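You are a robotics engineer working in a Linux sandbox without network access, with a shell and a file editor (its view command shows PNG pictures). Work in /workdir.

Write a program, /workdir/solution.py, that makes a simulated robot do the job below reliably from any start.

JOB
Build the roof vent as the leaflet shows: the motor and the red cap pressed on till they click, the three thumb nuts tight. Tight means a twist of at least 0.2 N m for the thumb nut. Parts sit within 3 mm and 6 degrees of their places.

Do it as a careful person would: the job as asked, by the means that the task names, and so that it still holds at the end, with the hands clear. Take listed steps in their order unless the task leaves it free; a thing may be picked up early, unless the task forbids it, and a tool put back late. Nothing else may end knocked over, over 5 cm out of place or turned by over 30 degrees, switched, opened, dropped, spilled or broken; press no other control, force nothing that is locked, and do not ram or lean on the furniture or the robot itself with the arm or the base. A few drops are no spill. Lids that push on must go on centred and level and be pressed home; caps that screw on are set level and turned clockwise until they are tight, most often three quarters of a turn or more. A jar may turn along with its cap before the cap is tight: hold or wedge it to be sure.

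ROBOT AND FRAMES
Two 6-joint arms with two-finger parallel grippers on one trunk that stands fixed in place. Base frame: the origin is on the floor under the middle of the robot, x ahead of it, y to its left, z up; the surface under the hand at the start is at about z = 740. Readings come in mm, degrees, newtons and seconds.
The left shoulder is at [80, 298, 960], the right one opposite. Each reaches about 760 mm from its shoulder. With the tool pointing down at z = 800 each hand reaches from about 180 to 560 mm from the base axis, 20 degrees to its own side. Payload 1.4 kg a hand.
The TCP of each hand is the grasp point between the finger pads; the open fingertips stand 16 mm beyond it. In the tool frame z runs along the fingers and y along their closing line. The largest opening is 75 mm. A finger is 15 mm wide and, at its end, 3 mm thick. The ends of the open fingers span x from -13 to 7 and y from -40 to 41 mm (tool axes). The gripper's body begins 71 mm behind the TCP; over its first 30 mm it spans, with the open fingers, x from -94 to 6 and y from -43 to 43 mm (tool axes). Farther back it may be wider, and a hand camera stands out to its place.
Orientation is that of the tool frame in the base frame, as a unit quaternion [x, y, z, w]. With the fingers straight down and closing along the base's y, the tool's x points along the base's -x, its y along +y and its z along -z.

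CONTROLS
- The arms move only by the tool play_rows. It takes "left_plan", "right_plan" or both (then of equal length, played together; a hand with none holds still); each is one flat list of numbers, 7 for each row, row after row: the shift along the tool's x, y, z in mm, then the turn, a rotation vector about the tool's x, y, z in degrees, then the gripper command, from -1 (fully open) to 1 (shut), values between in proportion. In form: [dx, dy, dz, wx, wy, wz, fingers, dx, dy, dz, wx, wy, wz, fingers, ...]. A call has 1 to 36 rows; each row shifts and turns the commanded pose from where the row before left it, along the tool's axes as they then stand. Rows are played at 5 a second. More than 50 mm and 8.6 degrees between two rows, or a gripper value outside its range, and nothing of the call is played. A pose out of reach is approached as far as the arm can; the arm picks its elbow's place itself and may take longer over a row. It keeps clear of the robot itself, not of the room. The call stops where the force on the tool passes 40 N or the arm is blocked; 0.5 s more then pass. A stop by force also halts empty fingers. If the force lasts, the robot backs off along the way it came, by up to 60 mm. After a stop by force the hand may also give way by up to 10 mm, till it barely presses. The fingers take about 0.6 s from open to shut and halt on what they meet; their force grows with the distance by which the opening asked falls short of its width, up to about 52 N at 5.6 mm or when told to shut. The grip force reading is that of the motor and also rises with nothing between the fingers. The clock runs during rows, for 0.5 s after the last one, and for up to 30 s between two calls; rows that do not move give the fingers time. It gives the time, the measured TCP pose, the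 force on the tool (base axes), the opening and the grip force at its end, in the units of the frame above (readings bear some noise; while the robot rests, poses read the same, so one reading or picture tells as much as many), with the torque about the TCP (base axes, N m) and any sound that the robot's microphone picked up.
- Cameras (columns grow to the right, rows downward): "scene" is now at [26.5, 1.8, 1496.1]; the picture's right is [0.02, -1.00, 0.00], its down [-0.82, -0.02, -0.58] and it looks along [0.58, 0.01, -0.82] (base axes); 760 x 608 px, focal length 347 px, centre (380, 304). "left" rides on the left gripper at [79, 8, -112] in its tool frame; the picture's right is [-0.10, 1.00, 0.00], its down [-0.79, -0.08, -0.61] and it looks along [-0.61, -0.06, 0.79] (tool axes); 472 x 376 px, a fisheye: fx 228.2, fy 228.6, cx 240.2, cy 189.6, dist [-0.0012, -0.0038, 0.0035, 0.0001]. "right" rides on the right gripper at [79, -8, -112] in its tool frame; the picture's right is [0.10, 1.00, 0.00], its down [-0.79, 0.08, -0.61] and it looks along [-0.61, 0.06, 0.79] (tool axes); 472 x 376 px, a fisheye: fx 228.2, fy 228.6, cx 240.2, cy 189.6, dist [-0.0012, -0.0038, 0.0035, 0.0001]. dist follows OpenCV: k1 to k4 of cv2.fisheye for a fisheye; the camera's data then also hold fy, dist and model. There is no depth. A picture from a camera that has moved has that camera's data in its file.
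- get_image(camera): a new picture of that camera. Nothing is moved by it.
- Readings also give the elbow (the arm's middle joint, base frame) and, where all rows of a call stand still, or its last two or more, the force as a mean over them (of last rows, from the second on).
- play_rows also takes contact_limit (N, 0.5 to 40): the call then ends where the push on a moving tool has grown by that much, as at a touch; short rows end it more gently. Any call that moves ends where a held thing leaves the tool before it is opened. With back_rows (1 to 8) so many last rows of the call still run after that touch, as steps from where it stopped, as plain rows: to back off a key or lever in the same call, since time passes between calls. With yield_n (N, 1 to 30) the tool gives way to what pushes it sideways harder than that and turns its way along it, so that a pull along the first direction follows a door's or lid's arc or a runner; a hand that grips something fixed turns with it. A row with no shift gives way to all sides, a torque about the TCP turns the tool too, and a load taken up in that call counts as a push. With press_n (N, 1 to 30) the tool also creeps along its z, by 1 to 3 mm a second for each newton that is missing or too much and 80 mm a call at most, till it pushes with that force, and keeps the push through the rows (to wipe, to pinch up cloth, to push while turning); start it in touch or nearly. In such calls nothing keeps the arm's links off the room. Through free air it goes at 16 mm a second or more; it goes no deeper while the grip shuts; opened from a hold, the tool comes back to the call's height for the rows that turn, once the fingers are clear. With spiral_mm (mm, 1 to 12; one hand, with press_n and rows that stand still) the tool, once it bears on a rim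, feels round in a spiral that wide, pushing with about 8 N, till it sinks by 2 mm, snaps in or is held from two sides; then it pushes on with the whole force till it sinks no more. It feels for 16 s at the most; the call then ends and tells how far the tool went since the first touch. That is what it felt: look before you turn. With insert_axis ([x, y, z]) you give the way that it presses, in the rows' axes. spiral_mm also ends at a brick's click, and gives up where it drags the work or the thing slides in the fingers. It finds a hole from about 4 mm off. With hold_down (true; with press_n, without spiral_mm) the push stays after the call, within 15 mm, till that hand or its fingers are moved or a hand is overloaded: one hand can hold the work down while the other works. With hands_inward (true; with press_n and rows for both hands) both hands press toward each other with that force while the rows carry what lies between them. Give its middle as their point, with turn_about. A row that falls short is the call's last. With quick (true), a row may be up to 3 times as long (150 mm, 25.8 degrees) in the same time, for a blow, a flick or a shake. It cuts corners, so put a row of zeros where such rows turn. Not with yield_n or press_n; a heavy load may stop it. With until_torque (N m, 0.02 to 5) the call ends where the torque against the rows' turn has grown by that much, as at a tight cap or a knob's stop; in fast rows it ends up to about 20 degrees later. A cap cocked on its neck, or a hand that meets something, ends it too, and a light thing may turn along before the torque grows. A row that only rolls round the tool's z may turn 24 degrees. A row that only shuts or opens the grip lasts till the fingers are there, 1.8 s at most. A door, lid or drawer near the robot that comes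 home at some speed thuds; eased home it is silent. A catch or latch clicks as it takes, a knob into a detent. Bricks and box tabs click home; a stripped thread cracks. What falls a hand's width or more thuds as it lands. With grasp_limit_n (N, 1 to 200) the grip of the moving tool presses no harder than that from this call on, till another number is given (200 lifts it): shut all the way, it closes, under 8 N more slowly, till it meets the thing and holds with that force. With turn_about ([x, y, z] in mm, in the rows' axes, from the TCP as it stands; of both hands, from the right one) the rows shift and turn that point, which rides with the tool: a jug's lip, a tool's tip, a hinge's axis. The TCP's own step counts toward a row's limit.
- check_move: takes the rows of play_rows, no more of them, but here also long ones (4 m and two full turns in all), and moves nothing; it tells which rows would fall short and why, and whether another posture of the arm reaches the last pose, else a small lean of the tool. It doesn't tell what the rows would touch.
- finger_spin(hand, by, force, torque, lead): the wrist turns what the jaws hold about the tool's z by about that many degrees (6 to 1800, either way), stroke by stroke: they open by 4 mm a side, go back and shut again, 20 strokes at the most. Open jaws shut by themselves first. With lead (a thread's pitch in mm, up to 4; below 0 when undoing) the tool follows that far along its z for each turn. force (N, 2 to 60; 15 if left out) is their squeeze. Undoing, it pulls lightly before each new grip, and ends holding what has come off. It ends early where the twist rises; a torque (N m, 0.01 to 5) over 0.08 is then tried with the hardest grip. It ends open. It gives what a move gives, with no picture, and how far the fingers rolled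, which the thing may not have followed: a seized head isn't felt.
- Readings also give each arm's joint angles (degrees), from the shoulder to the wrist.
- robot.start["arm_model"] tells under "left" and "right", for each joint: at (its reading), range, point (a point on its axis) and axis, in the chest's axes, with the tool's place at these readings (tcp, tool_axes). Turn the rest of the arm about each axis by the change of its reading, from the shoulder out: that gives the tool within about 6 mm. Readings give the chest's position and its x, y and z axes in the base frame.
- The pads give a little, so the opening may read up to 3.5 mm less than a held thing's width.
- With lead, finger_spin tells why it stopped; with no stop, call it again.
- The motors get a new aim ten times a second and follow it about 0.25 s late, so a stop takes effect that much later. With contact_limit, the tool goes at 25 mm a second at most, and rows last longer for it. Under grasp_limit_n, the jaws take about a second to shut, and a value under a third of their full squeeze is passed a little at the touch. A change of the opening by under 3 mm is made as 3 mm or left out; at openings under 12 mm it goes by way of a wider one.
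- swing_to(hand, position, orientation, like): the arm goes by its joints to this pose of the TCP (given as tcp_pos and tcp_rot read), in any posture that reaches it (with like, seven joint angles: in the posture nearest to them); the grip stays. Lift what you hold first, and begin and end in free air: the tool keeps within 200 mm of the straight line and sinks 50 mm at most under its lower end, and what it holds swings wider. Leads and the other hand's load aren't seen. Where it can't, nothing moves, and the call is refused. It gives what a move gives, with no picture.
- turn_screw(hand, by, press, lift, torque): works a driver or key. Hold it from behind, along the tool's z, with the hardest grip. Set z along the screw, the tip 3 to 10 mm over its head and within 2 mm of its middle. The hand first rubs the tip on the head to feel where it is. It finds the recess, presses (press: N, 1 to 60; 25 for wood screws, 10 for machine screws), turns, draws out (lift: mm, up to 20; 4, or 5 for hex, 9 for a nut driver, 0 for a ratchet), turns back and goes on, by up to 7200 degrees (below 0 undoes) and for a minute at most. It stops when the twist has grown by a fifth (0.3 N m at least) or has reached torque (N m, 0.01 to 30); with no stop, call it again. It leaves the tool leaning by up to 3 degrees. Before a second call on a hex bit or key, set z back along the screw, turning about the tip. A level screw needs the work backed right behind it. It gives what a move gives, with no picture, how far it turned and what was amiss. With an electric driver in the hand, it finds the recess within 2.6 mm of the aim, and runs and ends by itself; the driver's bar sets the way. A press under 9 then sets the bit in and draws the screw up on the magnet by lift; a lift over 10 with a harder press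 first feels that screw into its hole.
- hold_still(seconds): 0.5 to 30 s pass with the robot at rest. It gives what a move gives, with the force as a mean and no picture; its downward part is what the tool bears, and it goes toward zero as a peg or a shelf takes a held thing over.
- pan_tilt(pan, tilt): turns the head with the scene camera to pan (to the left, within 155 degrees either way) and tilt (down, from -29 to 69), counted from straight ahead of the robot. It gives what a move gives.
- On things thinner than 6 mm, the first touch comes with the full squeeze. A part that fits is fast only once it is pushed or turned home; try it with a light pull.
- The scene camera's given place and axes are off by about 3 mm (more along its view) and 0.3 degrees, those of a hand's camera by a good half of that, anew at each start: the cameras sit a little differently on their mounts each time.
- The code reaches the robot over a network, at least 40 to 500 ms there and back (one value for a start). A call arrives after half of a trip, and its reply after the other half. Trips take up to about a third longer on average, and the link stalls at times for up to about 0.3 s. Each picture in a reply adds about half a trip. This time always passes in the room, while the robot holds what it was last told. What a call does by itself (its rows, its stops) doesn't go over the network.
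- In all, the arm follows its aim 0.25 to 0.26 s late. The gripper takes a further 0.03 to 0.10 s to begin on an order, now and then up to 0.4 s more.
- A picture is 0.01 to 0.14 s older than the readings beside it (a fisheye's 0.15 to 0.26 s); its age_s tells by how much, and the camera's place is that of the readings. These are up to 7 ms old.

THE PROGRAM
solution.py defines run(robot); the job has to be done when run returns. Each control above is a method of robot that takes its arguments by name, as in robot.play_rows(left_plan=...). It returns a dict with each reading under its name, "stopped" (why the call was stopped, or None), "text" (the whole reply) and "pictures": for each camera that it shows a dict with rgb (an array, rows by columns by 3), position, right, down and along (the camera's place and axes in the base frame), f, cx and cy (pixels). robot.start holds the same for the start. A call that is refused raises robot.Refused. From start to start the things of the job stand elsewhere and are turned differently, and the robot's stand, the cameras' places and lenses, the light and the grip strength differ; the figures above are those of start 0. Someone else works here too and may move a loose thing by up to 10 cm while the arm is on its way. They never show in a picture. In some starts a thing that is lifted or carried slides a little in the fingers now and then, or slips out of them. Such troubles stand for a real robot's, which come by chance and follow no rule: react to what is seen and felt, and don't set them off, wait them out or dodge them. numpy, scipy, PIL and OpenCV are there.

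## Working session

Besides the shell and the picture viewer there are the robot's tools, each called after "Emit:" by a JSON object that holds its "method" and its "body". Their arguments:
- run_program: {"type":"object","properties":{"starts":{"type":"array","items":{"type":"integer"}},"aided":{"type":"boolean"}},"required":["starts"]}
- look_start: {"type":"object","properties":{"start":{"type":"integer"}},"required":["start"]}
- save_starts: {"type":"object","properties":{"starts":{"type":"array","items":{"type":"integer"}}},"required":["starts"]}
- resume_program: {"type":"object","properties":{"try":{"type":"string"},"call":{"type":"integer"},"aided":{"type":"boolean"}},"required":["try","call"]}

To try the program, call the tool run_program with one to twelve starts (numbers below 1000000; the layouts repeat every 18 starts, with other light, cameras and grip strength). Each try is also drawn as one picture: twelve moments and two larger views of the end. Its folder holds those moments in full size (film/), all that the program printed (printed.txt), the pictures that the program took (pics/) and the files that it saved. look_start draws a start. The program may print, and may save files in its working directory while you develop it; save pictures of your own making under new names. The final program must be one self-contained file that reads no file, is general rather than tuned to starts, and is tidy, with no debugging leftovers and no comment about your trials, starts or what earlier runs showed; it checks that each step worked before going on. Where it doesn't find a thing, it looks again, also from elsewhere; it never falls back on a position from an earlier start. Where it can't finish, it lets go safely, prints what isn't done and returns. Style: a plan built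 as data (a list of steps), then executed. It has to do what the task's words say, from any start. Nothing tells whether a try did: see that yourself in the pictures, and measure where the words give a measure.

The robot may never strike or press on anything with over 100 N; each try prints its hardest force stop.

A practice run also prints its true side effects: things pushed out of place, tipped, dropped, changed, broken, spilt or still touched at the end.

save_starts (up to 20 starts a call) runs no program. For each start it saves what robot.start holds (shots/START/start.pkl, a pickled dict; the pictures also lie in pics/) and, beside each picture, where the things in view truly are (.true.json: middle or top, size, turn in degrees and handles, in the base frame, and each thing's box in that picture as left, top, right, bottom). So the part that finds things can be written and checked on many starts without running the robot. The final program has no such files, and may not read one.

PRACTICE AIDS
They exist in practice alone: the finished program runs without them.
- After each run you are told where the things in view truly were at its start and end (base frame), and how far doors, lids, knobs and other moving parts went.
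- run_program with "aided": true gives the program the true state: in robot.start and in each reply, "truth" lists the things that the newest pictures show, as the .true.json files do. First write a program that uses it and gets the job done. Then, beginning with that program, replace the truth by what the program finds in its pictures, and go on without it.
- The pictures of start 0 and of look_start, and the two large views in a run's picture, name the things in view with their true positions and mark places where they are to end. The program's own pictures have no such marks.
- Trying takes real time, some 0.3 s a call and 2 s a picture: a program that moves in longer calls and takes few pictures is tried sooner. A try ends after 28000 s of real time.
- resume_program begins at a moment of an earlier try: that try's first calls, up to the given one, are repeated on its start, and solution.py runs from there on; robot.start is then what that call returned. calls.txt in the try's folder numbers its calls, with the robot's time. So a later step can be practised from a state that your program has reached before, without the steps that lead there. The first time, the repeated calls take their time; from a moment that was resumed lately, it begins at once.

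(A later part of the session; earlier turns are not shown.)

```bash
cd /workdir && sed -n 275,520p src/g_skills.py; cat src/h_plan.py
```

```text
                options.append((min(room, 10) - .12 * abs(turn - best_turn) + .3 * open_view - .1 * distance + .1 * lean, p, R))
        for _, p, R in sorted(options, key=lambda option: -option[0]):
            if all(self.apart(pose, (p, R)) > ELBOW_ROOM for pose in poses) and self.clearance(p, R, 75) > 15:
                with contextlib.suppress(Trouble):
                    route = self.route(watcher, p, R)
                    if not self.crowded(watcher, route):
                        break
        else:
            raise Trouble('the other hand finds no place to look from')
        watcher.move(route, opening=75)

    def bringing(self, arm, foot, spin=0):
        """The hand's pose that has the held part upright with its foot at this place, turned by spin."""
        p, R = arm.held.pose()
        turn = rot_z(spin) @ onto(R[:, 2])
        return foot + turn @ (arm.hand.p - p), turn @ arm.hand.R

    def sight(self, arm, touching=False):
        """Measures the held part against the vent with both hands' cameras.

        It may have slid in the fingers. Where it touches, the hand is higher than it reads, and it may be all but hidden.
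        """
        part, (p, R) = arm.held, arm.hand.pose()
        views, guesses = [arm.picture(), self.other(arm).picture()], [{}]
        foot, axis = self.gripped
        part.p, part.R = foot, onto(part.R[:, 2], axis) @ part.R
        tall = part.kind.height > 20    # of a short part, little but its height can be told
        if touching:
            guesses += [{arm.hand: (p + give * UP, R)} for give in (3, 6)]
        else:
            slides = grid((10 * tall, 2), 0, (14, 2), 0, (15 * tall, 5), 0)
            moves = np.hstack([slides[:, :3] @ rot_z(facing(R)).T, slides[:, 3:] @ R.T])
            scores = sum(sweep(view, [part], self.scene(), p, moves, 1.5, 5) for view in views)
            shift, turn = moves[(scores - .005 * norm(slides * [1, 1, 1, .4, .4, .4], axis=1)).argmax()].reshape(2, 3) @ R
            guesses.append({part: (rot(turn) @ part.p + shift, rot(turn) @ part.R)})
        fit = self.measure(views, {part: (1.4, .7, 1.4, *[1.2 if tall else .3] * 3)}, guesses, arm if touching else None)
        shown = fit.share[part] > .3 * part.kind.clarity
        if touching:
            return shown or fit.count[part] < 30
        if shown:   # down in the duct the foot is half hidden, so only a large change counts there
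            telling = norm(part.p - foot) > 3 or part.pose()[0][2] > self.vent.p[2] + COLLAR_TOP
            self.gripped = part.p if telling else foot, part.R[:, 2] if norm(np.cross(part.R[:, 2], axis)) > np.radians(4) else axis
            if part.kind is DOME:
                self.find_holes(views, part)
        return shown

    def present(self, arm, step):
        """Carries the held part to just over its place, with the other hand looking on."""
        over = self.place(step, max(step.mouth + 18, 72))
        self.travel(arm, *self.bringing(arm, over, wrap(self.goal.az - facing(arm.hand.R))))
        self.brought = True
        self.watch(arm, step)
        if not self.sight(arm):
            raise Trouble(f'the {arm.held.kind.name} does not show in the fingers')

    def align(self, arm, foot, tolerance=1.2):
        """Sets the held part upright with its foot at this place, looking again after each correction."""
        part, keyed = arm.held, arm.held.kind is DOME
        for _ in range(4):
            p, R = self.bringing(arm, foot, self.misturn(part) if keyed else 0)
            if norm(p - arm.hand.p) > 12 or norm(rotvec(R @ arm.hand.R.T)) > 3:
                arm.go(p + 3 * UP, R)
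            arm.trim(p, R, part.pose()[0], tolerance, (1, 1, .4, .6, .6, 1.3 if keyed else .2))
            before = part.pose()[0]
            self.sight(arm)
            moved, off = (norm((part.pose()[0] - place)[:2]) for place in (before, foot))
            if moved < tolerance and off < 1.5 * tolerance and not (keyed and abs(self.misturn(part)) > 1.2):
                break

    def enter(self, arm, step):
        """Gets the held part's foot past the mouth of its place; if it will not go in, tries a little to each side."""
        for ahead, aside, over in ((0, 0, 3), (0, 0, 4), (2, 0, 5), (-2, 0, 5), (0, 2, 5), (0, -2, 5)):
            shift = rot_z(facing(arm.hand.R)) @ [ahead, aside, 0]
            self.align(arm, self.place(step, step.mouth + over) - over * arm.drift() + shift)
            arm.dip(self.height(step) - step.mouth + 3)
            arm.wiggle()
            if self.sight(arm, touching=True) and self.entered(step):
                return
            arm.lift(step.mouth + 8 - self.height(step), touch=True)
        raise Trouble(f'the {arm.held.kind.name} does not go in')

    def lower(self, arm, step):
        arm.lift(step.seat - 2 - self.height(step), touch=True)
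        if self.height(step) > step.seat + 4:
            arm.wiggle(4)

    # ---- the ways of making a part fast

    def slide(self, arm, step):
        """Takes the part as far down as the fingers have room; it slides the rest of the way by itself."""
        arm.lift(step.seat + 7 - self.height(step), touch=True)

    def rest(self, arm, step):
        self.lower(arm, step)
        arm.push(4)

    def snap(self, arm, step):
        self.lower(arm, step)
        for force in (12, 17, 22):
            if not arm.clicked:
                arm.push(force)
        if not arm.clicked:
            arm.play([arm.q] * 3, touch=True, press_n=28, insert_axis=(-UP @ arm.hand.R).tolist())
        if not arm.clicked:
            raise Trouble(f'the {arm.held.kind.name} does not click')

    def thread(self, arm, step):
        """Gives the nut the first bit of a turn, and tries with a light pull whether the thread has caught."""
        foot, (p, R) = arm.held.pose()[0], arm.hand.pose()
        angle = max(wrap(self.best(self.choose_stroke, step, [arm])[2].az - facing(R)), -25)
        turns = [rot_z(share * angle) for share in np.linspace(0, 1, 9)[1:]]
        qs = arm.course(arm.path((foot + turn @ (p - foot), turn @ R) for turn in turns), 20)
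        arm.play(arm.chase(qs, 3), touch=True)
        arm.lift(16, touch=True)
        if self.height(step) > step.mouth + 4:
            raise Trouble('the nut does not catch on its stud')

    def inspect(self, step, views):
        """Looks in these views whether the part is on its axis, and how high; tells whether it shows there."""
        part = self.parts[step.part]
        height = step.mouth - 2.5 if step.fastening == 'thread' else step.seat + .5
        part.attach(self.vent)
        part.p, part.R = np.array([*step.axis[:2], height]), onto(part.R[:, 2]) @ part.R
        span = (step.mouth - step.seat) / 2
        moves = grid(0, 0, (span + 3, 1.5), 0, 0, (part.kind.period / 2, 4)) + (step.seat + span - height) * np.eye(6)[2]
        best = moves[sum(sweep(view, [part], self.scene(), part.pose()[0], moves, 1.3, 5) for view in views).argmax()]
        fit = self.measure(views, {part: (1, 1, 1.5, 1.5, 1.5, 2)}, [{}, {part: (part.p + best[:3], rot(best[3:]) @ part.R)}])
        return fit.share[part] > .45 and self.offset(step)[0] < 4

    def install(self, step):
        arm = self.holder() or self.fetch(step)
        if not self.entered(step):
            self.present(arm, step)
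            self.enter(arm, step)
        getattr(self, step.fastening)(arm, step)
        self.release(arm, self.vent)
        if not self.inspect(step, [arm.picture() for arm in self.arms]):
            raise Lost(f'the {self.parts[step.part].kind.name} does not show at its seat')
        if not self.is_set(step):
            raise Trouble(f'the {self.parts[step.part].kind.name} is not home')

    # ---- screwing a nut down

    def round_nut(self, arm, nut, start, end, lean):
        """Joint angles that take the hand round the nut from one heading to another, a row each."""
        n = int(abs(end - start) / 7.5) + 1
        shares = np.r_[0, (np.arange(n) + .5) / n, 1]
        return np.array(arm.path(Grip(start + (end - start) * share, lean).pose(NUT, nut.pose()[0]) for share in shares))

    def swing_round(self, arm, nut, grip):
        """Takes the open hand round the nut to a grip, and measures the nut's height from there unless the knob hides it."""
        qs = self.round_nut(arm, nut, facing(arm.hand.R), grip.az, grip.lean)
        arm.play([arm.q, *arm.chase(qs), qs[-1]], [NUT.width + 12] * (len(qs) + 3))
        self.measure([arm.picture()], {nut: (0, 0, .7, 0, 0, 0)})

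    def stroke(self, arm, nut, first, last, hard, torque):
        """Turns the nut from one grip to another; tells whether the jaws kept it, and the twist that it held against."""
        self.swing_round(arm, nut, first)
        arm.trim(*first.pose(NUT, nut.pose()[0]), tolerance=3, weights=(.8, .8, 1, .3, .3, .1), tries=3)
        forth = [arm.q, *arm.chase(self.round_nut(arm, nut, first.az, last.az, first.lean), 1)]
        stopped = arm.play(forth, [NUT.width - (6.7 if hard else 5.2)] * len(forth), touch=True, until_torque=torque)
        return NUT.pinched(arm.gap), torque if 'torque' in (stopped or '') else arm.twist

    def screw_down(self, step):
        """Turns the nut, stroke by stroke, till it is down and has held against the twist time after time."""
        nut = self.parts[step.part]
        arm, first, last = self.best(self.choose_stroke, step, sorted(self.arms, key=lambda arm: norm(arm.hand.p - nut.pose()[0])))
        self.park(self.other(arm))
        if norm(arm.hand.p - nut.pose()[0]) > 35:
            self.travel(arm, *last.pose(NUT, nut.pose()[0]), NUT.width + 12)
        nut.p, nut.R = np.array([*step.axis[:2], nut.p[2]]), EYE3
        drop, due, signs, misses, held, twists = PITCH * (first.az - last.az) / 360, nut.p[2], 0, 0, False, []
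        while signs < 4:
            if due < step.seat - 4:
                raise Trouble('the nut does not come tight')
            torque = FIRM if held and signs >= 2 else TIGHT
            kept, twist = self.stroke(arm, nut, first, last, signs > 0 or due < step.seat - 1, torque)
            due, misses, held = due - drop, 0 if kept else misses + 1, kept and twist > .8 * TIGHT
            if misses > 3:
                raise Lost('the jaws do not find the nut on its stud')
            if held:
                signs += nut.p[2] < step.seat + 2.5
                twists.append(twist)
            elif kept and torque == TIGHT:
                signs, nut.p[2] = max(signs - .5, 0), max(nut.p[2] - drop, step.seat)
        self.swing_round(arm, nut, Grip(last.az + 12, last.lean))
        if nut.p[2] > step.seat + 2.5:
            raise Trouble('the nut binds before it is down')
        print(f'{step.part}: held against', *[f'{twist:.2f}' for twist in twists[-4:]], 'N m')
        arm.lift(25, back=6)

    # ---- whole steps

    def recover(self, step, trouble, again):
        """Gets ready for another go at a step. A part that keeps giving trouble in the fingers is set down, to be taken anew."""
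        arm, part = self.holder(), self.parts[step.part]
        if arm is not None:
            if again or tilt_of(self.source[1]) > UPRIGHT:
                self.put_back(arm)
            return
        for arm in self.arms:
            if arm.gap < 60:
                arm.jaws(min(arm.gap + 12, 75))
        foot = self.vent.local(part.pose()[0])
        self.brought |= norm(foot[:2]) < 150 and foot[2] > 30       # it slipped out over the vent
        if self.brought:
            views = self.survey()
            try:
                if not self.inspect(step, views):
                    self.search(part)
            except Lost:
                if not self.comb(part, views):
                    raise
        elif isinstance(trouble, Lost):
            self.search(part)

    def carry_out(self, step):
        """Does a step; after a mishap it sets things right and tries again, a few times."""
        mishap, self.tried = None, []
        self.brought = self.left.clicked = self.right.clicked = False
        for attempt in range(8):
            try:
                if mishap:
                    print(f'{step.part}: {mishap}; trying again')
                    self.recover(step, mishap, attempt % 2 == 0)
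                if not self.is_set(step):
                    self.install(step)
                if step.fastening == 'thread':
                    self.screw_down(step)
                return
            except (Trouble, self.robot.Refused) as trouble:
                mishap = trouble
        raise mishap

    def withdraw(self):
        """Sets down what is still held, and takes the hands away."""
        for arm in sorted(self.arms, key=lambda arm: arm.held is not None):
            with contextlib.suppress(Trouble, self.robot.Refused):
                if arm.held is not None:
                    self.put_back(arm)
            with contextlib.suppress(Trouble, self.robot.Refused):
                if arm.held is None:
                    arm.jaws(max(arm.opening, min(arm.gap + 12, 75)))
                    self.park(arm)


# ---------------------------------------------------------------- the plan

@dataclass(eq=False)
class Step:
    """Which part goes where on the vent base, and how it is made fast. Heights are its foot's, over the table."""
    part: str
    axis: np.ndarray
    mouth: float            # where it first meets what takes it
    seat: float             # where it is home
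    fastening: str          # 'rest', 'slide', 'snap' or 'thread'
    entry: float = 3.5      # how far below the mouth it has surely gone in


def build_plan():
    middle = np.zeros(3)
    return [Step('motor', middle, HOLDER_TOP + 1.5, 14.5, 'snap'),
            Step('wheel', middle, SHAFT_TOP, 61.5, 'rest'),
            Step('cap', middle, SHAFT_TOP, 85.5, 'snap'),
            Step('screen', middle, COLLAR_TOP, 55, 'rest'),
            *[Step(f'sleeve {k}', stud, STUD_TOP, 55, 'slide') for k, stud in enumerate(STUDS)],
            Step('dome', middle, STUD_TOP - 22, 85.3, 'rest'),
            *[Step(f'nut {k}', stud, STUD_TOP + 2, 110.3, 'thread', entry=1.4) for k, stud in enumerate(STUDS)]]


def run(robot):
    fitter, plan = Fitter(robot), build_plan()
    try:
        fitter.prepare()
        while plan:
            fitter.carry_out(plan[0])
            plan.pop(0)
        print('The roof vent is built.')
    except Exception as trouble:    # whatever went wrong, the hands must let go and get clear
        print(f'Stopped: {trouble}. Not done: {", ".join(step.part for step in plan)}.')
    fitter.withdraw()
```

```bash
cd /workdir && cat dev/lg.sh dev/sh.py; cat dev/drop4.py; ls runs/040_start260; cat runs/040_start260/printed.txt | tail -30
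```

```text
#!/bin/bash
r=${1:-$(ls /workdir/runs | tail -1)}; grep -vE "${2:-^\[[0-9]+\]   }" /workdir/runs/$r/debug.txt | sed -E "s/; the commanded pose is now the measured one//g; s/ +/ /g; s/\[ /[/g; s/ \]/]/g; s/\. / /g; s/\.\]/]/g"
import sys,cv2,numpy as np
sys.path.insert(0,'/workdir/dev');from util import *
run=sys.argv[1];k=float(sys.argv[2]);ims=[]
for i in sys.argv[3:]:
    im=cv2.imread(f'/workdir/runs/{run}/m{int(i):03d}.jpg')[...,::-1]
    for j in range(0,im.shape[1],720): ims.append(cv2.putText(up(im[:,j:j+720],k),i,(5,25),0,.8,(255,255,0),2))
save('a',tile(ims,int(1950//(720*k))))
class Enough(Exception): pass
def run(robot):
    B=Fitter(robot);B.prepare();P={s.part:s for s in build_plan()};rng=np.random.default_rng(int(abs(robot.start['left_tcp_pos'][0])*10))
    import re
    v=int(re.findall(r'start(\d+)',os.getcwd())[-1])%12
    seq=[['motor','-wheel'],['motor','-wheel'],['motor','-wheel'],['motor','-wheel'],['-screen','-sleeve 1'],['sleeve 0','sleeve 1','sleeve 2','-dome'],['motor','wheel','-cap'],['motor','wheel','-screen'],
         ['sleeve 0','sleeve 1','sleeve 2','dome','-nut 0'],['sleeve 0','sleeve 1','sleeve 2','dome','-nut 1'],['-screen','-sleeve 2'],['motor','-wheel']][v]
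    dbg('VARIANT',v);present,recover,stroke=B.present,B.recover,B.stroke;N={'rec':0,'strokes':0}
    def dropper(A,st):
        B.present=present;part=A.held
        p,R=B.bringing(A,B.place(st,max(st.mouth+18,72)),wrap(B.goal.az-facing(A.hand.R)));route=B.route(A,p,R);B.park(B.other(A))
        Q=A.course(route,40);C=A.chase(Q);d=[norm((A.pose(q)[0]-p)[:2]) for q in Q];lim=rng.uniform(-20,90 if not part.kind.tumbles else 50);k=next(i for i,x in enumerate(d) if x<lim or i==len(d)-1)+1;A.held=None
        C=C+[C[-1]]*3
        A.play(C[:k+2],[0]*k+[part.kind.width+8]*2,touch=True);A.play([A.q]*8,touch=True);A.read(robot.hold_still(seconds=1.5))
        part.attach(None);dbg('DROP',st.part,B.vent.local(part.p).round());raise Lost('dropped')
    def counted(*a):
        N['rec']+=1
        if N['rec']>3: raise Enough
        return recover(*a)
    def strokes(*a):
        N['strokes']+=1
        if N['strokes']>7: raise Enough
        return stroke(*a)
    B.recover,B.stroke=counted,strokes
    for name in seq:
        st=P[name.strip('-')];N['rec']=0
        if name[0]=='-': B.present=dropper
        try: B.carry_out(st)
        except Enough:
            dbg('ENOUGH',name);break
        dbg('DONE',name)
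    B.withdraw()
run=guarded(run)
calls.pkl
calls.txt
debug.txt
film
film.png
m001.jpg
m001.pkl
m002.jpg
m002.pkl
m003.jpg
m003.pkl
m004.jpg
m004.pkl
m005.jpg
m005.pkl
m006.jpg
m006.pkl
m007.jpg
m007.pkl
m008.jpg
m008.pkl
m009.jpg
m009.pkl
m010.jpg
m010.pkl
m011.jpg
m011.pkl
m012.jpg
m012.pkl
m013.jpg
m013.pkl
m014.jpg
m014.pkl
m015.jpg
m015.pkl
m016.jpg
m016.pkl
m017.jpg
m017.pkl
m018.jpg
m018.pkl
m019.jpg
m019.pkl
m020.jpg
m020.pkl
m021.jpg
m021.pkl
m022.jpg
m022.pkl
m023.jpg
m023.pkl
m024.jpg
m024.pkl
m025.jpg
m025.pkl
m026.jpg
m026.pkl
m027.jpg
m027.pkl
m028.jpg
m028.pkl
m029.jpg
m029.pkl
m030.jpg
m030.pkl
m031.jpg
m031.pkl
m032.jpg
m032.pkl
m033.jpg
m033.pkl
m034.jpg
m034.pkl
m035.jpg
m035.pkl
m036.jpg
m036.pkl
m037.jpg
m037.pkl
m038.jpg
m038.pkl
m039.jpg
m039.pkl
m040.jpg
m040.pkl
m041.jpg
m041.pkl
m043.jpg
m043.pkl
m044.jpg
m044.pkl
m045.jpg
m045.pkl
m046.jpg
m046.pkl
m047.jpg
m047.pkl
m048.jpg
m048.pkl
m049.jpg
m049.pkl
m050.jpg
m050.pkl
m051.jpg
m051.pkl
m052.jpg
m052.pkl
m053.jpg
m053.pkl
m054.jpg
m054.pkl
m055.jpg
m055.pkl
m056.jpg
m056.pkl
m057.jpg
m057.pkl
m058.jpg
m058.pkl
m059.jpg
m059.pkl
m060.jpg
m060.pkl
m061.jpg
m061.pkl
m062.jpg
m062.pkl
m063.jpg
m063.pkl
m064.jpg
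m064.pkl
m065.jpg
m065.pkl
m066.jpg
m066.pkl
m067.jpg
m067.pkl
m068.jpg
m068.pkl
pics
printed.txt
snap_dome.pkl
snap_nut0.pkl
snap_rec167.pkl
snap_rec233.pkl
snap_rec288.pkl
snap_sleeve0.pkl
snap_sleeve1.pkl
snap_sleeve2.pkl
solution.py
x0191.pkl
x0202.pkl
x0233.pkl
x0246.pkl
nut 0: dropped; trying again
nut 0: the thumb nut has rolled away; trying again
nut 0: the nut does not catch on its stud; trying again
nut 0: the nut does not catch on its stud; trying again
```

```bash
cd /workdir && cat src/e_arm.py; cat dev/hook.py
```

```text
# ---------------------------------------------------------------- arms

REST = np.array([287, 272, 1006])      # where a hand rests; there its TCP is read truest
SPARE = 14      # with less than this left to stretch, an arm is hard to steer


class Arm:
    """One arm: its readings, its calibration, its hand and camera, and its moves.

    Joint angles q are always as read; poses are the true ones, as far as the calibration knows.
    """
    # Spread of the calibration's terms: joint offsets, sag, gearing, slack, then shifts of shoulder and tool.
    SLACK = np.array([.12, .1, .12, .15, .25, .25])
    SPREAD = np.r_[.5, 1.2, 1.2, 3, 1.7, 2.5, 1, 1, 1, [.15] * 6, SLACK, 20, 20, 20, 1, 1, 1]
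    STIFFNESS = np.radians([80, 80, 80, 10, 10, 10]) * 1000   # N mm per degree
    FRICTION = np.array([[.5, .44, 1.15, 1.5, .9, .92], [.62, .44, 1.3, 1.8, 1.12, 1.02]])   # degrees, forward and back
    DRAG = np.array([0, 0, 0, .44, .44, .44])   # rows by which the wrist trails the arm
    PULSE_START = np.array([1.2, 1.55, 1.5, 1.25, 1.45, 1.3])
    PULSE_GAIN = np.array([.45, .85, .8, .55, .5, .5])
    PULSE_NOISE = np.array([.07, .12, .14, .12, .08, .08])

    def __init__(self, robot, name, pair):
        self.robot, self.name, self.pair, self.side = robot, name, pair, 1 if name == 'left' else -1
        self.chain = Chain(self.side)
        self.forget()
        self.extra_lead, self.extra_kick = np.zeros((2, 6)), np.zeros((2, 6))
        self.hand = Node(PALM)
        self.fingers = [Node(shape, parent=self.hand) for shape in FINGERS.values()]
        self.q, self.opening, self.held, self.clicked = None, 75.0, None, False
        self.adrift, self.calls = False, 0      # whether the commanded pose is in doubt; calls since it was last set
        self.read(robot.start)
        self.aim = p, R = self.chain.fk(self.q)
        picture = robot.start['pictures'][name]
        self.mount = (picture['position'] - p) @ R      # where the readings have the camera
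        self.camera = Camera(None, self.mount, R.T @ axes_of(picture), self.hand)

    # ---- readings and calibration

    def forget(self):
        """Begins the calibration anew."""
        self.terms, self.covariance = np.zeros(len(self.SPREAD)), np.diag(self.SPREAD ** 2)
        H = self.sensitivity(self.chain.ik(REST * [1, self.side, 1], leaning(0, 0)))[:3]
        self.covariance -= self.covariance @ H.T @ np.linalg.solve(H @ self.covariance @ H.T + 4 ** 2 * EYE3, H @ self.covariance)

    def read(self, reply):
        get = lambda key: np.array(reply[f'{self.name}_{key}'], float)
        q = np.delete(get('joint angles'), 2)
        p, R = self.chain.fk(q)
        miss = np.r_[get('tcp_pos') - p, rotvec(Rotation.from_quat(get('tcp_rot')).as_matrix() @ R.T)]
        J = self.chain.jacobian(q)
        q = q + np.linalg.solve(J.T @ J + 3 * np.eye(6), J.T @ miss)
        if self.q is not None:
            keep = np.ones(len(self.terms))
            keep[15:21] = np.exp(-abs(q - self.q) / 4 - .02)
            self.terms = self.terms * keep
            self.covariance = self.covariance * np.outer(keep, keep) + np.diag((1 - keep ** 2) * self.SPREAD ** 2)
        self.q, self.gap, self.twist = q, float(get('finger_gap')), get('torque')[2]
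        self.hand.put(*self.pose(q))
        for finger, side in zip(self.fingers, FINGERS):
            finger.p = np.array([0, side * self.gap / 2, 0])

    def joint_errors(self, q):
        """What each of the calibration's joint terms adds to each joint's angle."""
        p, R = self.chain.fk(q)
        load = self.chain.jacobian(q, p - 110 * R[:, 2])[2] / [1, 7.5, 4.5, 1.5, 1, 1]
        return np.hstack([np.eye(6), np.diag(load)[:, 1:4], np.diag(q - [20, 40, 75, 40, 90, 0]) / 30, np.eye(6)])

    def pose(self, q):
        p, R = self.chain.fk(q + self.joint_errors(q) @ self.terms[:21])
        return p + self.terms[21:24] + R @ self.terms[24:], R

    def solve(self, p, R):
        """Joint angles for a pose, or None."""
        q = true = self.chain.ik(p - self.terms[21:24] - R @ self.terms[24:], R)
        for _ in range(0 if true is None else 2):
            q = true - self.joint_errors(q) @ self.terms[:21]
        return q

    def room(self, p, R):
        return self.chain.room(self.solve(p, R))

    def spare(self, p, R):
        """How much farther the arm could stretch from a pose, by its readings and in truth."""
        return min(self.chain.spare(self.solve(p, R)), self.chain.spare(self.chain.ik(p, R)) + 10)

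    def sensitivity(self, q):
        errors = self.joint_errors(q)
        shifts = np.vstack([np.hstack([EYE3, self.pose(q)[1]]), np.zeros((3, 6))])
        return np.hstack([self.chain.jacobian(q + errors @ self.terms[:21]) @ errors, shifts])

    def doubt(self):
        """The ways in which the hand's pose may be off."""
        H = self.sensitivity(self.q)
        return np.linalg.cholesky(H @ self.covariance @ H.T)

    def learn(self, spread):
        """Updates the calibration (a Kalman filter) so that it gives the pose to which the hand was just fitted."""
        H = self.sensitivity(self.q)
        before = H @ self.covariance @ H.T
        gain = self.covariance @ H.T @ np.linalg.inv(before)
        self.covariance = self.covariance + gain @ (spread - before) @ gain.T
        for _ in range(3):
            p, R = self.pose(self.q)
            self.terms = self.terms + gain @ np.r_[self.hand.p - p, rotvec(self.hand.R @ R.T)]

    def picture(self):
        """A view from the hand; it is taken again if the arm has crept since it was last read."""
        for _ in range(3):
            picture, (p, R) = self.robot.get_image(camera=self.name)['pictures'][self.name], self.chain.fk(self.q)
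            if norm(p + R @ self.mount - picture['position']) < 1.6:
                break
            self.read(self.robot.hold_still(seconds=.5))
        return View(picture, self.camera)

    # ---- moves

    def strain(self, q, force):
        """How far the joints' commands must lie beyond them for the tool to push with this force."""
        return np.degrees(force @ self.chain.jacobian(q)[:3]) / self.STIFFNESS

    def lead(self, q, way):
        """How far the commands must run ahead of the joints, against friction, to move them this way."""
        p, R = self.chain.fk(q)
        friction = self.FRICTION + self.extra_lead
        friction[:, 1] -= self.chain.jacobian(q, p - 110 * R[:, 2])[2, 1] * np.array([.143, .235])
        return np.clip(way, -1, 1) * np.where(way > 0, *friction)

    def play(self, commands, openings=None, touch=False, **options):
        """Commands these joint angles (and finger gaps), one row each, or more where a row would be too long.

        Tells why the rows were stopped, if they were; unless a touch is expected, that is trouble.
        """
        if self.adrift or (self.calls > 12 and not touch):
            self.settle()
        rows, limit, stopped = [], 3 if options.get('quick') else 1, None
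        load = 0 if self.held is None else self.held.kind.weight
        for q, opening in zip(commands, [self.opening] * len(commands) if openings is None else openings):
            (p0, R0), (p1, R1) = self.aim, self.chain.fk(q + self.strain(q, load * UP))
            turn = rotvec(R0.T @ R1)
            n = int(max(norm(p1 - p0) / 48, norm(turn) / 8.4) / limit) + 1
            rows += [[*(p1 - p0) @ R0 @ rot(turn * k / n) / n, *turn / n, 1 - opening / 37.5] for k in range(n)]
            self.aim, self.opening = (p1, R1), opening
        while rows and not stopped:
            self.adrift, self.calls = True, self.calls + 1
            reply = self.robot.play_rows(**{f'{self.name}_plan': np.ravel(rows[:36]).tolist()}, **options)
            stopped, rows = reply['stopped'] or ('out of reach' if 'out of reach' in reply['text'] else None), rows[36:]
            self.adrift, self.clicked = bool(stopped), self.clicked or 'snap' in (reply.get('heard') or '')
            for arm in self.pair:
                arm.read(reply)
        if self.held is not None and self.gap < max(self.held.kind.width - 8, .6):
            part, self.held = self.held, None
            part.attach(None)
            raise Lost(f'the {part.kind.name} slipped out of the fingers')
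        if stopped and not touch:
            raise Trouble(f'the {self.name} arm was stopped ({stopped})')
        return stopped

    def settle(self):
        """Makes the present pose the commanded one; stops, and rows at the limit of its reach, shift the latter."""
        p, R = self.chain.fk(self.q)
        if self.adrift:
            self.aim = p, R
        with contextlib.suppress(self.robot.Refused):
            self.read(self.robot.swing_to(hand=self.name, position=p.tolist(), like=np.insert(self.q, 2, 0).tolist(),
                                          orientation=Rotation.from_matrix(R).as_quat().tolist()))
            self.aim, self.adrift, self.calls = (p, R), False, 0

    def course(self, waypoints, step):
        """Joint angles along the waypoints, at most step apart at the TCP, slowing down toward the end."""
        qs = np.array([self.q, *waypoints])
        lengths = [max(norm(move[:3]), 6 * norm(move[3:]), 4 * abs(b - a).max(), 1e-6)
                   for a, b in zip(qs, qs[1:]) for move in [self.chain.jacobian((a + b) / 2) @ (b - a)]]
        marks, left = np.r_[0, np.cumsum(lengths)], [0.0]
        while left[-1] < marks[-1]:
            left.append(left[-1] + min(step, 5 + .6 * left[-1], 10 + .5 * max(marks[-1] - left[-1], 0)))
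        at = marks[-1] * (1 - np.array(left[::-1]) / left[-1])
        return np.stack([np.interp(at, marks, column) for column in qs.T], 1)

    def chase(self, qs, press=0):
        """Commands that take the joints from the first of these angles through the others, a row each."""
        steps = np.diff(qs, axis=0)
        way = np.sign(steps) * (np.ptp(qs, axis=0) > .25)
        speeds = (np.vstack([0 * steps[:1], steps]) + np.vstack([steps, 0 * steps[:1]])) / 2
        return [q + self.lead(q, w) + self.DRAG * speed + self.strain(q, -press * UP)
                for q, w, speed in zip(qs, [.8 * way[0], *way], speeds)] + [qs[-1] + self.lead(qs[-1], way[-1])]

    def move(self, waypoints, step=40, opening=None, touch=False):
        """Goes through joint waypoints, and learns from where it ends how far the commands must lead."""
        qs = self.course(waypoints, step)
        way, commands = np.sign(qs[-1] - qs[-2]), self.chase(qs) + [qs[-1]]
        self.play(commands, None if opening is None else [opening] * len(commands), touch)
        if not touch:
            short = (qs[-1] - self.q) * way
            self.adrift |= abs(qs[-1] - self.q).max() > 1.3
            telling = (abs(qs[-1] - qs[max(len(qs) - 5, 0)]) > 1.5) & (abs(short) < 1.2)
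            self.extra_lead[(way < 0).astype(int), range(6)] += .2 * short * telling
            self.extra_lead = self.extra_lead.clip(-.4 * self.FRICTION.max(0) - .2, .8)

    def path(self, poses):
        qs = [self.solve(p, R) for p, R in poses]
        if min(map(self.chain.room, qs)) < min(-1, self.chain.room(self.q) - .5):
            raise Trouble(f'the {self.name} arm cannot reach there')
        return qs

    def line(self, p, R, start=None):
        """Joint waypoints along the straight line to a pose."""
        p0, R0 = start or self.hand.pose()
        turn = rotvec(R @ R0.T)
        n = int(max(norm(p - p0) / 20, norm(turn) / 6)) + 1
        return self.path((p0 + (p - p0) * k / n, rot(turn * k / n) @ R0) for k in range(1, n + 1))

    def go(self, p, R, step=15, **options):
        self.move(self.line(p, R), step, **options)

    def lift(self, height, back=0, touch=False):
        self.go(self.hand.p + height * UP - back * flat(facing(self.hand.R)), self.hand.R, 9, touch=touch)

    def pulse(self, change):
        """Jogs the joints by about so much: a short kick past their friction, then back to rest."""
        q, way, back = self.q, np.sign(change), (change < 0).astype(int)
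        kick = self.PULSE_START * self.lead(q, way) + way * self.extra_kick[back, range(6)] + change / self.PULSE_GAIN
        self.play([q + kick, q + change], quick=True)
        short = (q + change - self.q) * way
        self.extra_kick[back, range(6)] += .6 * np.clip(short, -.5, .5) + .12 * (short > .8 * abs(change))
        self.extra_kick = self.extra_kick.clip(-.8, 1.2)

    def trim(self, p, R, at=None, tolerance=1.0, weights=(1, 1, .6, .6, .6, .3), tries=8):
        """Jogs the hand to a pose, judged at a point that rides with it; tells whether it got within the tolerance."""
        self.path([(p, R)])
        at, weights = self.hand.local(self.hand.p if at is None else at), np.array(weights)
        for left in range(tries, -1, -1):
            point = self.hand.world(at)
            miss = weights * np.r_[p + R @ at - point, rotvec(R @ self.hand.R.T)]
            if norm(miss) < tolerance or not left:
                return norm(miss) < tolerance
            J = weights[:, None] * self.chain.jacobian(self.q, self.chain.fk(self.q)[0] + point - self.hand.p)
            plans = []
            for used in np.array(list(itertools.product((0, 1), repeat=6))[1:]):
                change = np.linalg.solve((J * used).T @ (J * used) + .3 * np.eye(6), (J * used).T @ miss)
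                noise = norm(J * used * (self.PULSE_NOISE + .15 * abs(change)))
                plans.append((np.hypot(norm(miss - J @ change), noise), change))
            change = min(plans, key=lambda plan: plan[0])[1]
            if self.chain.room(self.q + change) < min(1, self.chain.room(self.q)) or self.chain.spare(self.q) < SPARE / 2 + 1:
                return False
            self.pulse(change / max(1, abs(change).max() / 1.5))

    def dip(self, depth):
        """Lowers the hand (or lifts it) by the shoulder alone, which keeps the other joints where they are."""
        change = np.eye(6)[1] * depth / -self.chain.jacobian(self.q)[2, 1]
        lead = self.q + self.lead(self.q, np.sign(change))
        self.play([lead + k * change for k in (0, .25, .5, .75, 1, 1)] + [self.q + change], touch=True)

    def drift(self):
        """How far the hand moves to the side for each millimetre of a dip."""
        way = self.chain.jacobian(self.q)[:3, 1]
        return way / -way[2] + UP

    def push(self, force):
        """Presses straight down with about this force, and eases off."""
        strain = self.strain(self.q, -force * UP)
        strain[3:] = strain[3:].clip(-5, 5)
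        strain += self.lead(self.q, np.eye(6)[1])
        self.play([self.q + k * strain for k in (.3, .55, .8, 1, 1, 1, .5, 0)], touch=True)

    def wiggle(self, force=3):
        """Presses down lightly while a growing push to the side goes round, so that a held part finds its hole."""
        lead = self.q + self.lead(self.q, np.eye(6)[1])
        pushes = [(1.5 + k / 8.5) * flat(60 * k) - force * min(1, (k + 1) / 4) * UP for k in range(18)]
        self.play([lead + self.strain(self.q, push) for push in (0 * UP, *pushes, -force * UP, -force * UP)], touch=True)

    def jaws(self, opening, squeeze=200, rows=3):
        """Opens or shuts the fingers, with the arm at ease."""
        self.play([self.q] * rows, [opening] * rows, touch=True, grasp_limit_n=squeeze)

import pickle,time,os,traceback
np.set_printoptions(precision=2,suppress=True,linewidth=170)
_dbg=open('debug.txt','w');_S={'n':0,'m':0,'t':0,'B':None}
def dbg(*a): print(f"[{_S['n']}]",*a,file=_dbg,flush=True)
class Spy:
    def __init__(s,r): s.r=r;s.start=r.start;s.Refused=r.Refused;s.log=[];changes(r.start.get('truth') or [])
    def __getattr__(s,name):
        def f(**k):
            try: r=getattr(s.r,name)(**k)
            except s.Refused as e: dbg('REFUSED',name,e);raise
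            _S['n']+=1;_S['last']=r if 'left_tcp_pos' in r else _S.get('last');changes(r.get('truth') or []);_S['truth']=r.get('truth') or _S.get('truth');_S['t']=r.get('t',_S['t']);s.last=r
            s.log.append((_S['n'],name,k,{a:b for a,b in r.items() if a not in('pictures','text')}))
            ex=[l for l in r['text'].split('\n') if 'reach' in l or not l.startswith(('t:','left','right','chest','head','stops so'))] if name!='get_image' else []
            if (r['stopped'] or ex) and 'torque grew' not in str(r['stopped']): dbg('!!',name,r['stopped'],[e for e in ex if e!=r['stopped']])
            return r
        return f
def nodes_of(B): return B.scene()+[a.camera for a in B.arms]+[B.head]
def state(B):
    N=nodes_of(B);ix=lambda n:None if n is None else N.index(n)
    return dict(n=_S['n'],nodes=[(n.p,n.R,ix(n.parent)) for n in N],arms=[{k:(ix(v) if k=='held' else v) for k,v in a.__dict__.items() if k not in('robot','pair','chain','hand','fingers','camera')} for a in B.arms],
      extra={k:v for k,v in B.__dict__.items() if isinstance(v,(int,float,str,np.ndarray,set))},whites=[c.white for c in N[-3:]],goal=B.goal and B.goal.__dict__,source=B.source and (*B.source[:2],ix(B.source[2])))
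def setstate(B,S):
    N=nodes_of(B)
    for n,(p,R,k) in zip(N,S['nodes']): n.p,n.R,n.parent=p,R,None if k is None else N[k]
    for a,d in zip(B.arms,S['arms']):
        a.__dict__.update(d);a.held=None if d['held'] is None else N[d['held']]
    for c,w in zip(N[-3:],S.get('whites',())): c.white=w
    B.__dict__.update(S['extra']);B.goal=S.get('goal') and Grip(**S['goal']);so=S.get('source');B.source=so and ((*so[:2],None if so[2] is None else N[so[2]]) if np.ndim(so[1])==2 else (so[0],EYE3,None))
def snap(B,name,**more):
    pickle.dump({**state(B),'more':more},open(f'snap_{name}.pkl','wb'));dbg('SNAP',name,'t',_S['t'])
def restore(cls,robot,run,name):
    S=pickle.load(open(f'/workdir/runs/{run}/snap_{name}.pkl','rb'))
    real=robot.start;robot.start=pickle.load(open('/workdir/shots/0/start.pkl','rb'));B=cls(robot);robot.start=real
    setstate(B,S);_S['n']=S['n'];_S['B']=B;return B,S['more']
def nm(B,n): return next((k for k,v in B.parts.items() if v is n),n.kind.name if n.kind else '?')
def wrap_(cls,name):
    def d(f):
        o=getattr(cls,name);setattr(cls,name,lambda s,*a,**k:f(o,s,*a,**k))
    return d
@wrap_(Bench,'measure')
def _(o,B,views,free,*a,**k):
    b4=[(x.hand.p.copy(),x.hand.R) for x in B.arms];f4={n:(n.p.copy(),n.R) for n in (free or {})};st=state(B)
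    f=o(B,views,free,*a,**k);_S['m']+=1
    dbg(f"M{_S['m']}",*[f"{x.name[0]}{(x.hand.p-p).round(1)}{rotvec(x.hand.R@R.T).round(1)}" for x,(p,R) in zip(B.arms,b4) if any(v.node is x.camera for v in views)],
        *[f"{nm(B,n)}{(n.p-p).round(1)}{rotvec(n.R@R.T).round(1)} {f.share.get(n,0):.2f}/{f.count.get(n,0)}" for n,(p,R) in f4.items()],f'vent {f.share[B.vent]:.2f}/{f.count[B.vent]}',f'g{len(a[0])}' if a else '')
    if any(v.node not in nodes_of(B) for v in views): return f
    cv2.imwrite(f"m{_S['m']:03d}.jpg",np.hstack([overlay(v,B.things(),B.scene())[200:,110:830] for v in views])[...,::-1],[1,88])
    N=nodes_of(B);pickle.dump(dict(before=st,after=state(B),views=[(N.index(v.node),v.image.clip(0,255).astype(np.uint8),v.f,v.centre,v.dist) for v in views],free={N.index(n):s for n,s in (free or {}).items()}),open(f"m{_S['m']:03d}.pkl",'wb'))
    return f
def F(A): return np.round(_S['last'].get(A.name+'_contact_force',[0])).astype(int)
@wrap_(Arm,'move')
def _(o,A,w,*a,**k):
    q0=A.q;r=o(A,w,*a,**k);dbg('  move',A.name[0],'to',A.pose(w[-1])[0].round(0),'err',(A.hand.p-A.pose(w[-1])[0]).round(1),'eq',(A.q-w[-1]).round(1),'F',F(A),'gap',A.gap);return r
@wrap_(Arm,'pulse')
def _(o,A,c,*a,**k):
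    q0=A.q;r=o(A,c,*a,**k);dbg('  pulse',c.round(2),(A.q-q0).round(2));return r
@wrap_(Arm,'trim')
def _(o,A,p,R,at=None,*a,**k):
    l=A.hand.local(A.hand.p if at is None else at);n=_S['n'];r=o(A,p,R,at,*a,**k)
    if _S['n']>n: dbg('  trim',r,_S['n']-n,(A.hand.world(l)-p-R@l).round(1),rotvec(A.hand.R@R.T).round(1))
    return r
@wrap_(Arm,'jaws')
def _(o,A,*a,**k):
    r=o(A,*a,**k);dbg('jaws',a,'gap',A.gap,'grip',_S['last'][A.name+'_grip_force'],'F',F(A));return r
@wrap_(Arm,'play')
def _(o,A,*a,**k):
    r=o(A,*a,**k)
    if 'until_torque' in k: L=_S['last'];dbg('STROKE',r and r[:20],'gap',A.gap,'grip',L[A.name+'_grip_force'],'T',L[A.name+'_torque'][2],'F',F(A),'z',round(A.hand.p[2]-740,1),'nut',round(_S['B'].parts[_S['step'].part].p[2],1),tru(_S['B'],_S['step']),'t',_S['t'])
    return r
for nme in ('dip','wiggle','push'):
    @wrap_(Arm,nme)
    def _(o,A,*a,nme=nme,**k):
        r=o(A,*a,**k);show(_S['B'],A,nme+str(np.round(a,1)));return r
for nme in ('align','lower','slide','thread','present'):
    @wrap_(Fitter,nme)
    def _(o,B,A,*a,nme=nme,**k):
        r=o(B,A,*a,**k);show(B,A,nme);return r
@wrap_(Fitter,'sight')
def _(o,B,A,**k):
    m=A.held;g=m.p.copy(),m.R;r=o(B,A,**k)
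    if norm(m.p-g[0])>3.5: dbg('SLID',(m.p-g[0]).round(1),rotvec(m.R@g[1].T).round(1))
    show(B,A,'sight');return r
@wrap_(Fitter,'inspect')
def _(o,B,st,views):
    r=o(B,st,views);dbg('INSPECT',st.part,r,np.round(B.offset(st),1),'seat',st.seat,tru(B,st));return r
for nme in ('choose_grips','choose_stroke'):
    @wrap_(Fitter,nme)
    def _(o,B,A,*a,nme=nme,**k):
        r=o(B,A,*a,**k);dbg(nme[7:],A.name[0],round(r[0]),[(round(g.az),g.lean,g.side) for g in r[1:] if g]);return r
@wrap_(Bench,'find_holes')
def _(o,B,v,m):
    y=heading(m.pose()[1][:,0]);r=o(B,v,m);dbg('  holes',r,round(wrap(heading(m.pose()[1][:,0])-y),1));return r
@wrap_(Bench,'locate')
def _(o,B,v,t,c):
    _S['B']=B;s=o(B,v,t,c);dbg('SURVEY',f'{nm(B,t)} {t.p.round()} {round(heading(t.R[:,0]))} {s:.2f}');return s
@wrap_(Fitter,'carry_out')
def _(o,B,st):
    _S['B']=B;_S['step']=st;dbg('STEP',st.part);snap(B,st.part.replace(' ',''));return o(B,st)
@wrap_(Fitter,'recover')
def _(o,B,st,*a):
    dbg('RECOVER',st.part,repr(a[0]),[f.name for f in traceback.extract_tb(a[0].__traceback__) if f.name not in('_','<lambda>')]);snap(B,f"rec{_S['n']}",trouble=(type(a[0]).__name__,str(a[0])),step=st.part);return o(B,st,*a)
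def guarded(f):
    def run(robot):
        R=Spy(robot);t=time.time()
        try: f(R)
        except Exception: dbg(traceback.format_exc());print(traceback.format_exc()[-400:])
        dbg('END robot t',_S['t'],'real',round(time.time()-t),'cpu',round(time.process_time()));pickle.dump(R.log,open('calls.pkl','wb'))
    return run
def tru(B,st):
    name=st.part.split()[0];c=B.parts[st.part].pose()[0]
    T=sorted([t for t in _S.get('truth') or [] if name in t['name']],key=lambda t:norm(t['centre'][:2]-c[:2]))
    return 'TRUE '+' '.join(f"{np.array(t['centre'])-[0,0,740]} y{t['yaw']:.0f} t{t['tilt']} f{t['foot_top_z'][0]-740:.0f}" for t in T[:1])
def show(B,A,t):
    m=A.held
    if m is not None: dbg(t,'foot',(B.vent.local(m.pose()[0])-_S['step'].axis).round(1),'ax',m.pose()[1][:2,2],'F',F(A),'gap',A.gap,tru(B,_S['step']) if t=='sight' else '')
_seen={}
def changes(T):
    for name in {t['name'] for t in T}:
        for t in [t for t in T if t['name']==name]:
            old=_seen.setdefault(name,[]);c=np.array(t['centre'])
            if not any(norm(c-o)<4 for o in old):
                old.append(c);B=_S['B']
                if B and not any(a.held is not None and norm(a.hand.p-c)<90 for a in B.arms) and not (abs(c[:2]-B.vent.p[:2]).max()<95): dbg('SEEN',name,c,'yaw',t['yaw'],'tilt',t['tilt'])
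@wrap_(Bench,'glimpse')
def _(o,B,v,t,c):
    s=o(B,v,t,c);dbg('GLIMPSE',f'{nm(B,t)} {t.p.round()} {s:.2f}');return s
@wrap_(Bench,'examine')
def _(o,B,part,views):
    st=state(B);t0=time.process_time();r=o(B,part,views);c=part.world(part.kind.height/2*UP);name=nm(B,part).split()[0]
    T=sorted([t for t in _S.get('truth') or [] if name in t['name']],key=lambda t:norm(t['centre']-c))[:1]
    dbg('EXAMINE',name,round(r,2),'v',len(views),'at',c.round(),'tilt',round(tilt_of(part.R)),*[f"err {(c-t['centre']).round(1)} true tilt {t['tilt']}" for t in T],f'{time.process_time()-t0:.0f}s')
    pickle.dump(dict(state=st,name=nm(B,part),truth=T,views=[(v.node.p,v.node.R,v.node.white,v.image.clip(0,255).astype(np.uint8),v.f,v.centre,v.dist) for v in views]),open(f"x{_S['n']:04d}.pkl",'wb'));return r
@wrap_(Fitter,'choose_turnover')
def _(o,B,a,p):
    r=o(B,a,p)
    if r[0]>-50: dbg('turnover',f'{a.name[0]}[{r[0]:.0f} az{facing(r[2]):.0f} {-tip_toward(-r[2][:,2],facing(r[2])):.0f}>{r[3]:.0f}]')
    return r
for nme in ('carry_out','prepare'):
    @wrap_(Fitter,nme)
    def _(o,B,*a):
        try: return o(B,*a)
        except Exception: dbg('TRACE',traceback.format_exc()[-900:]);raise
```

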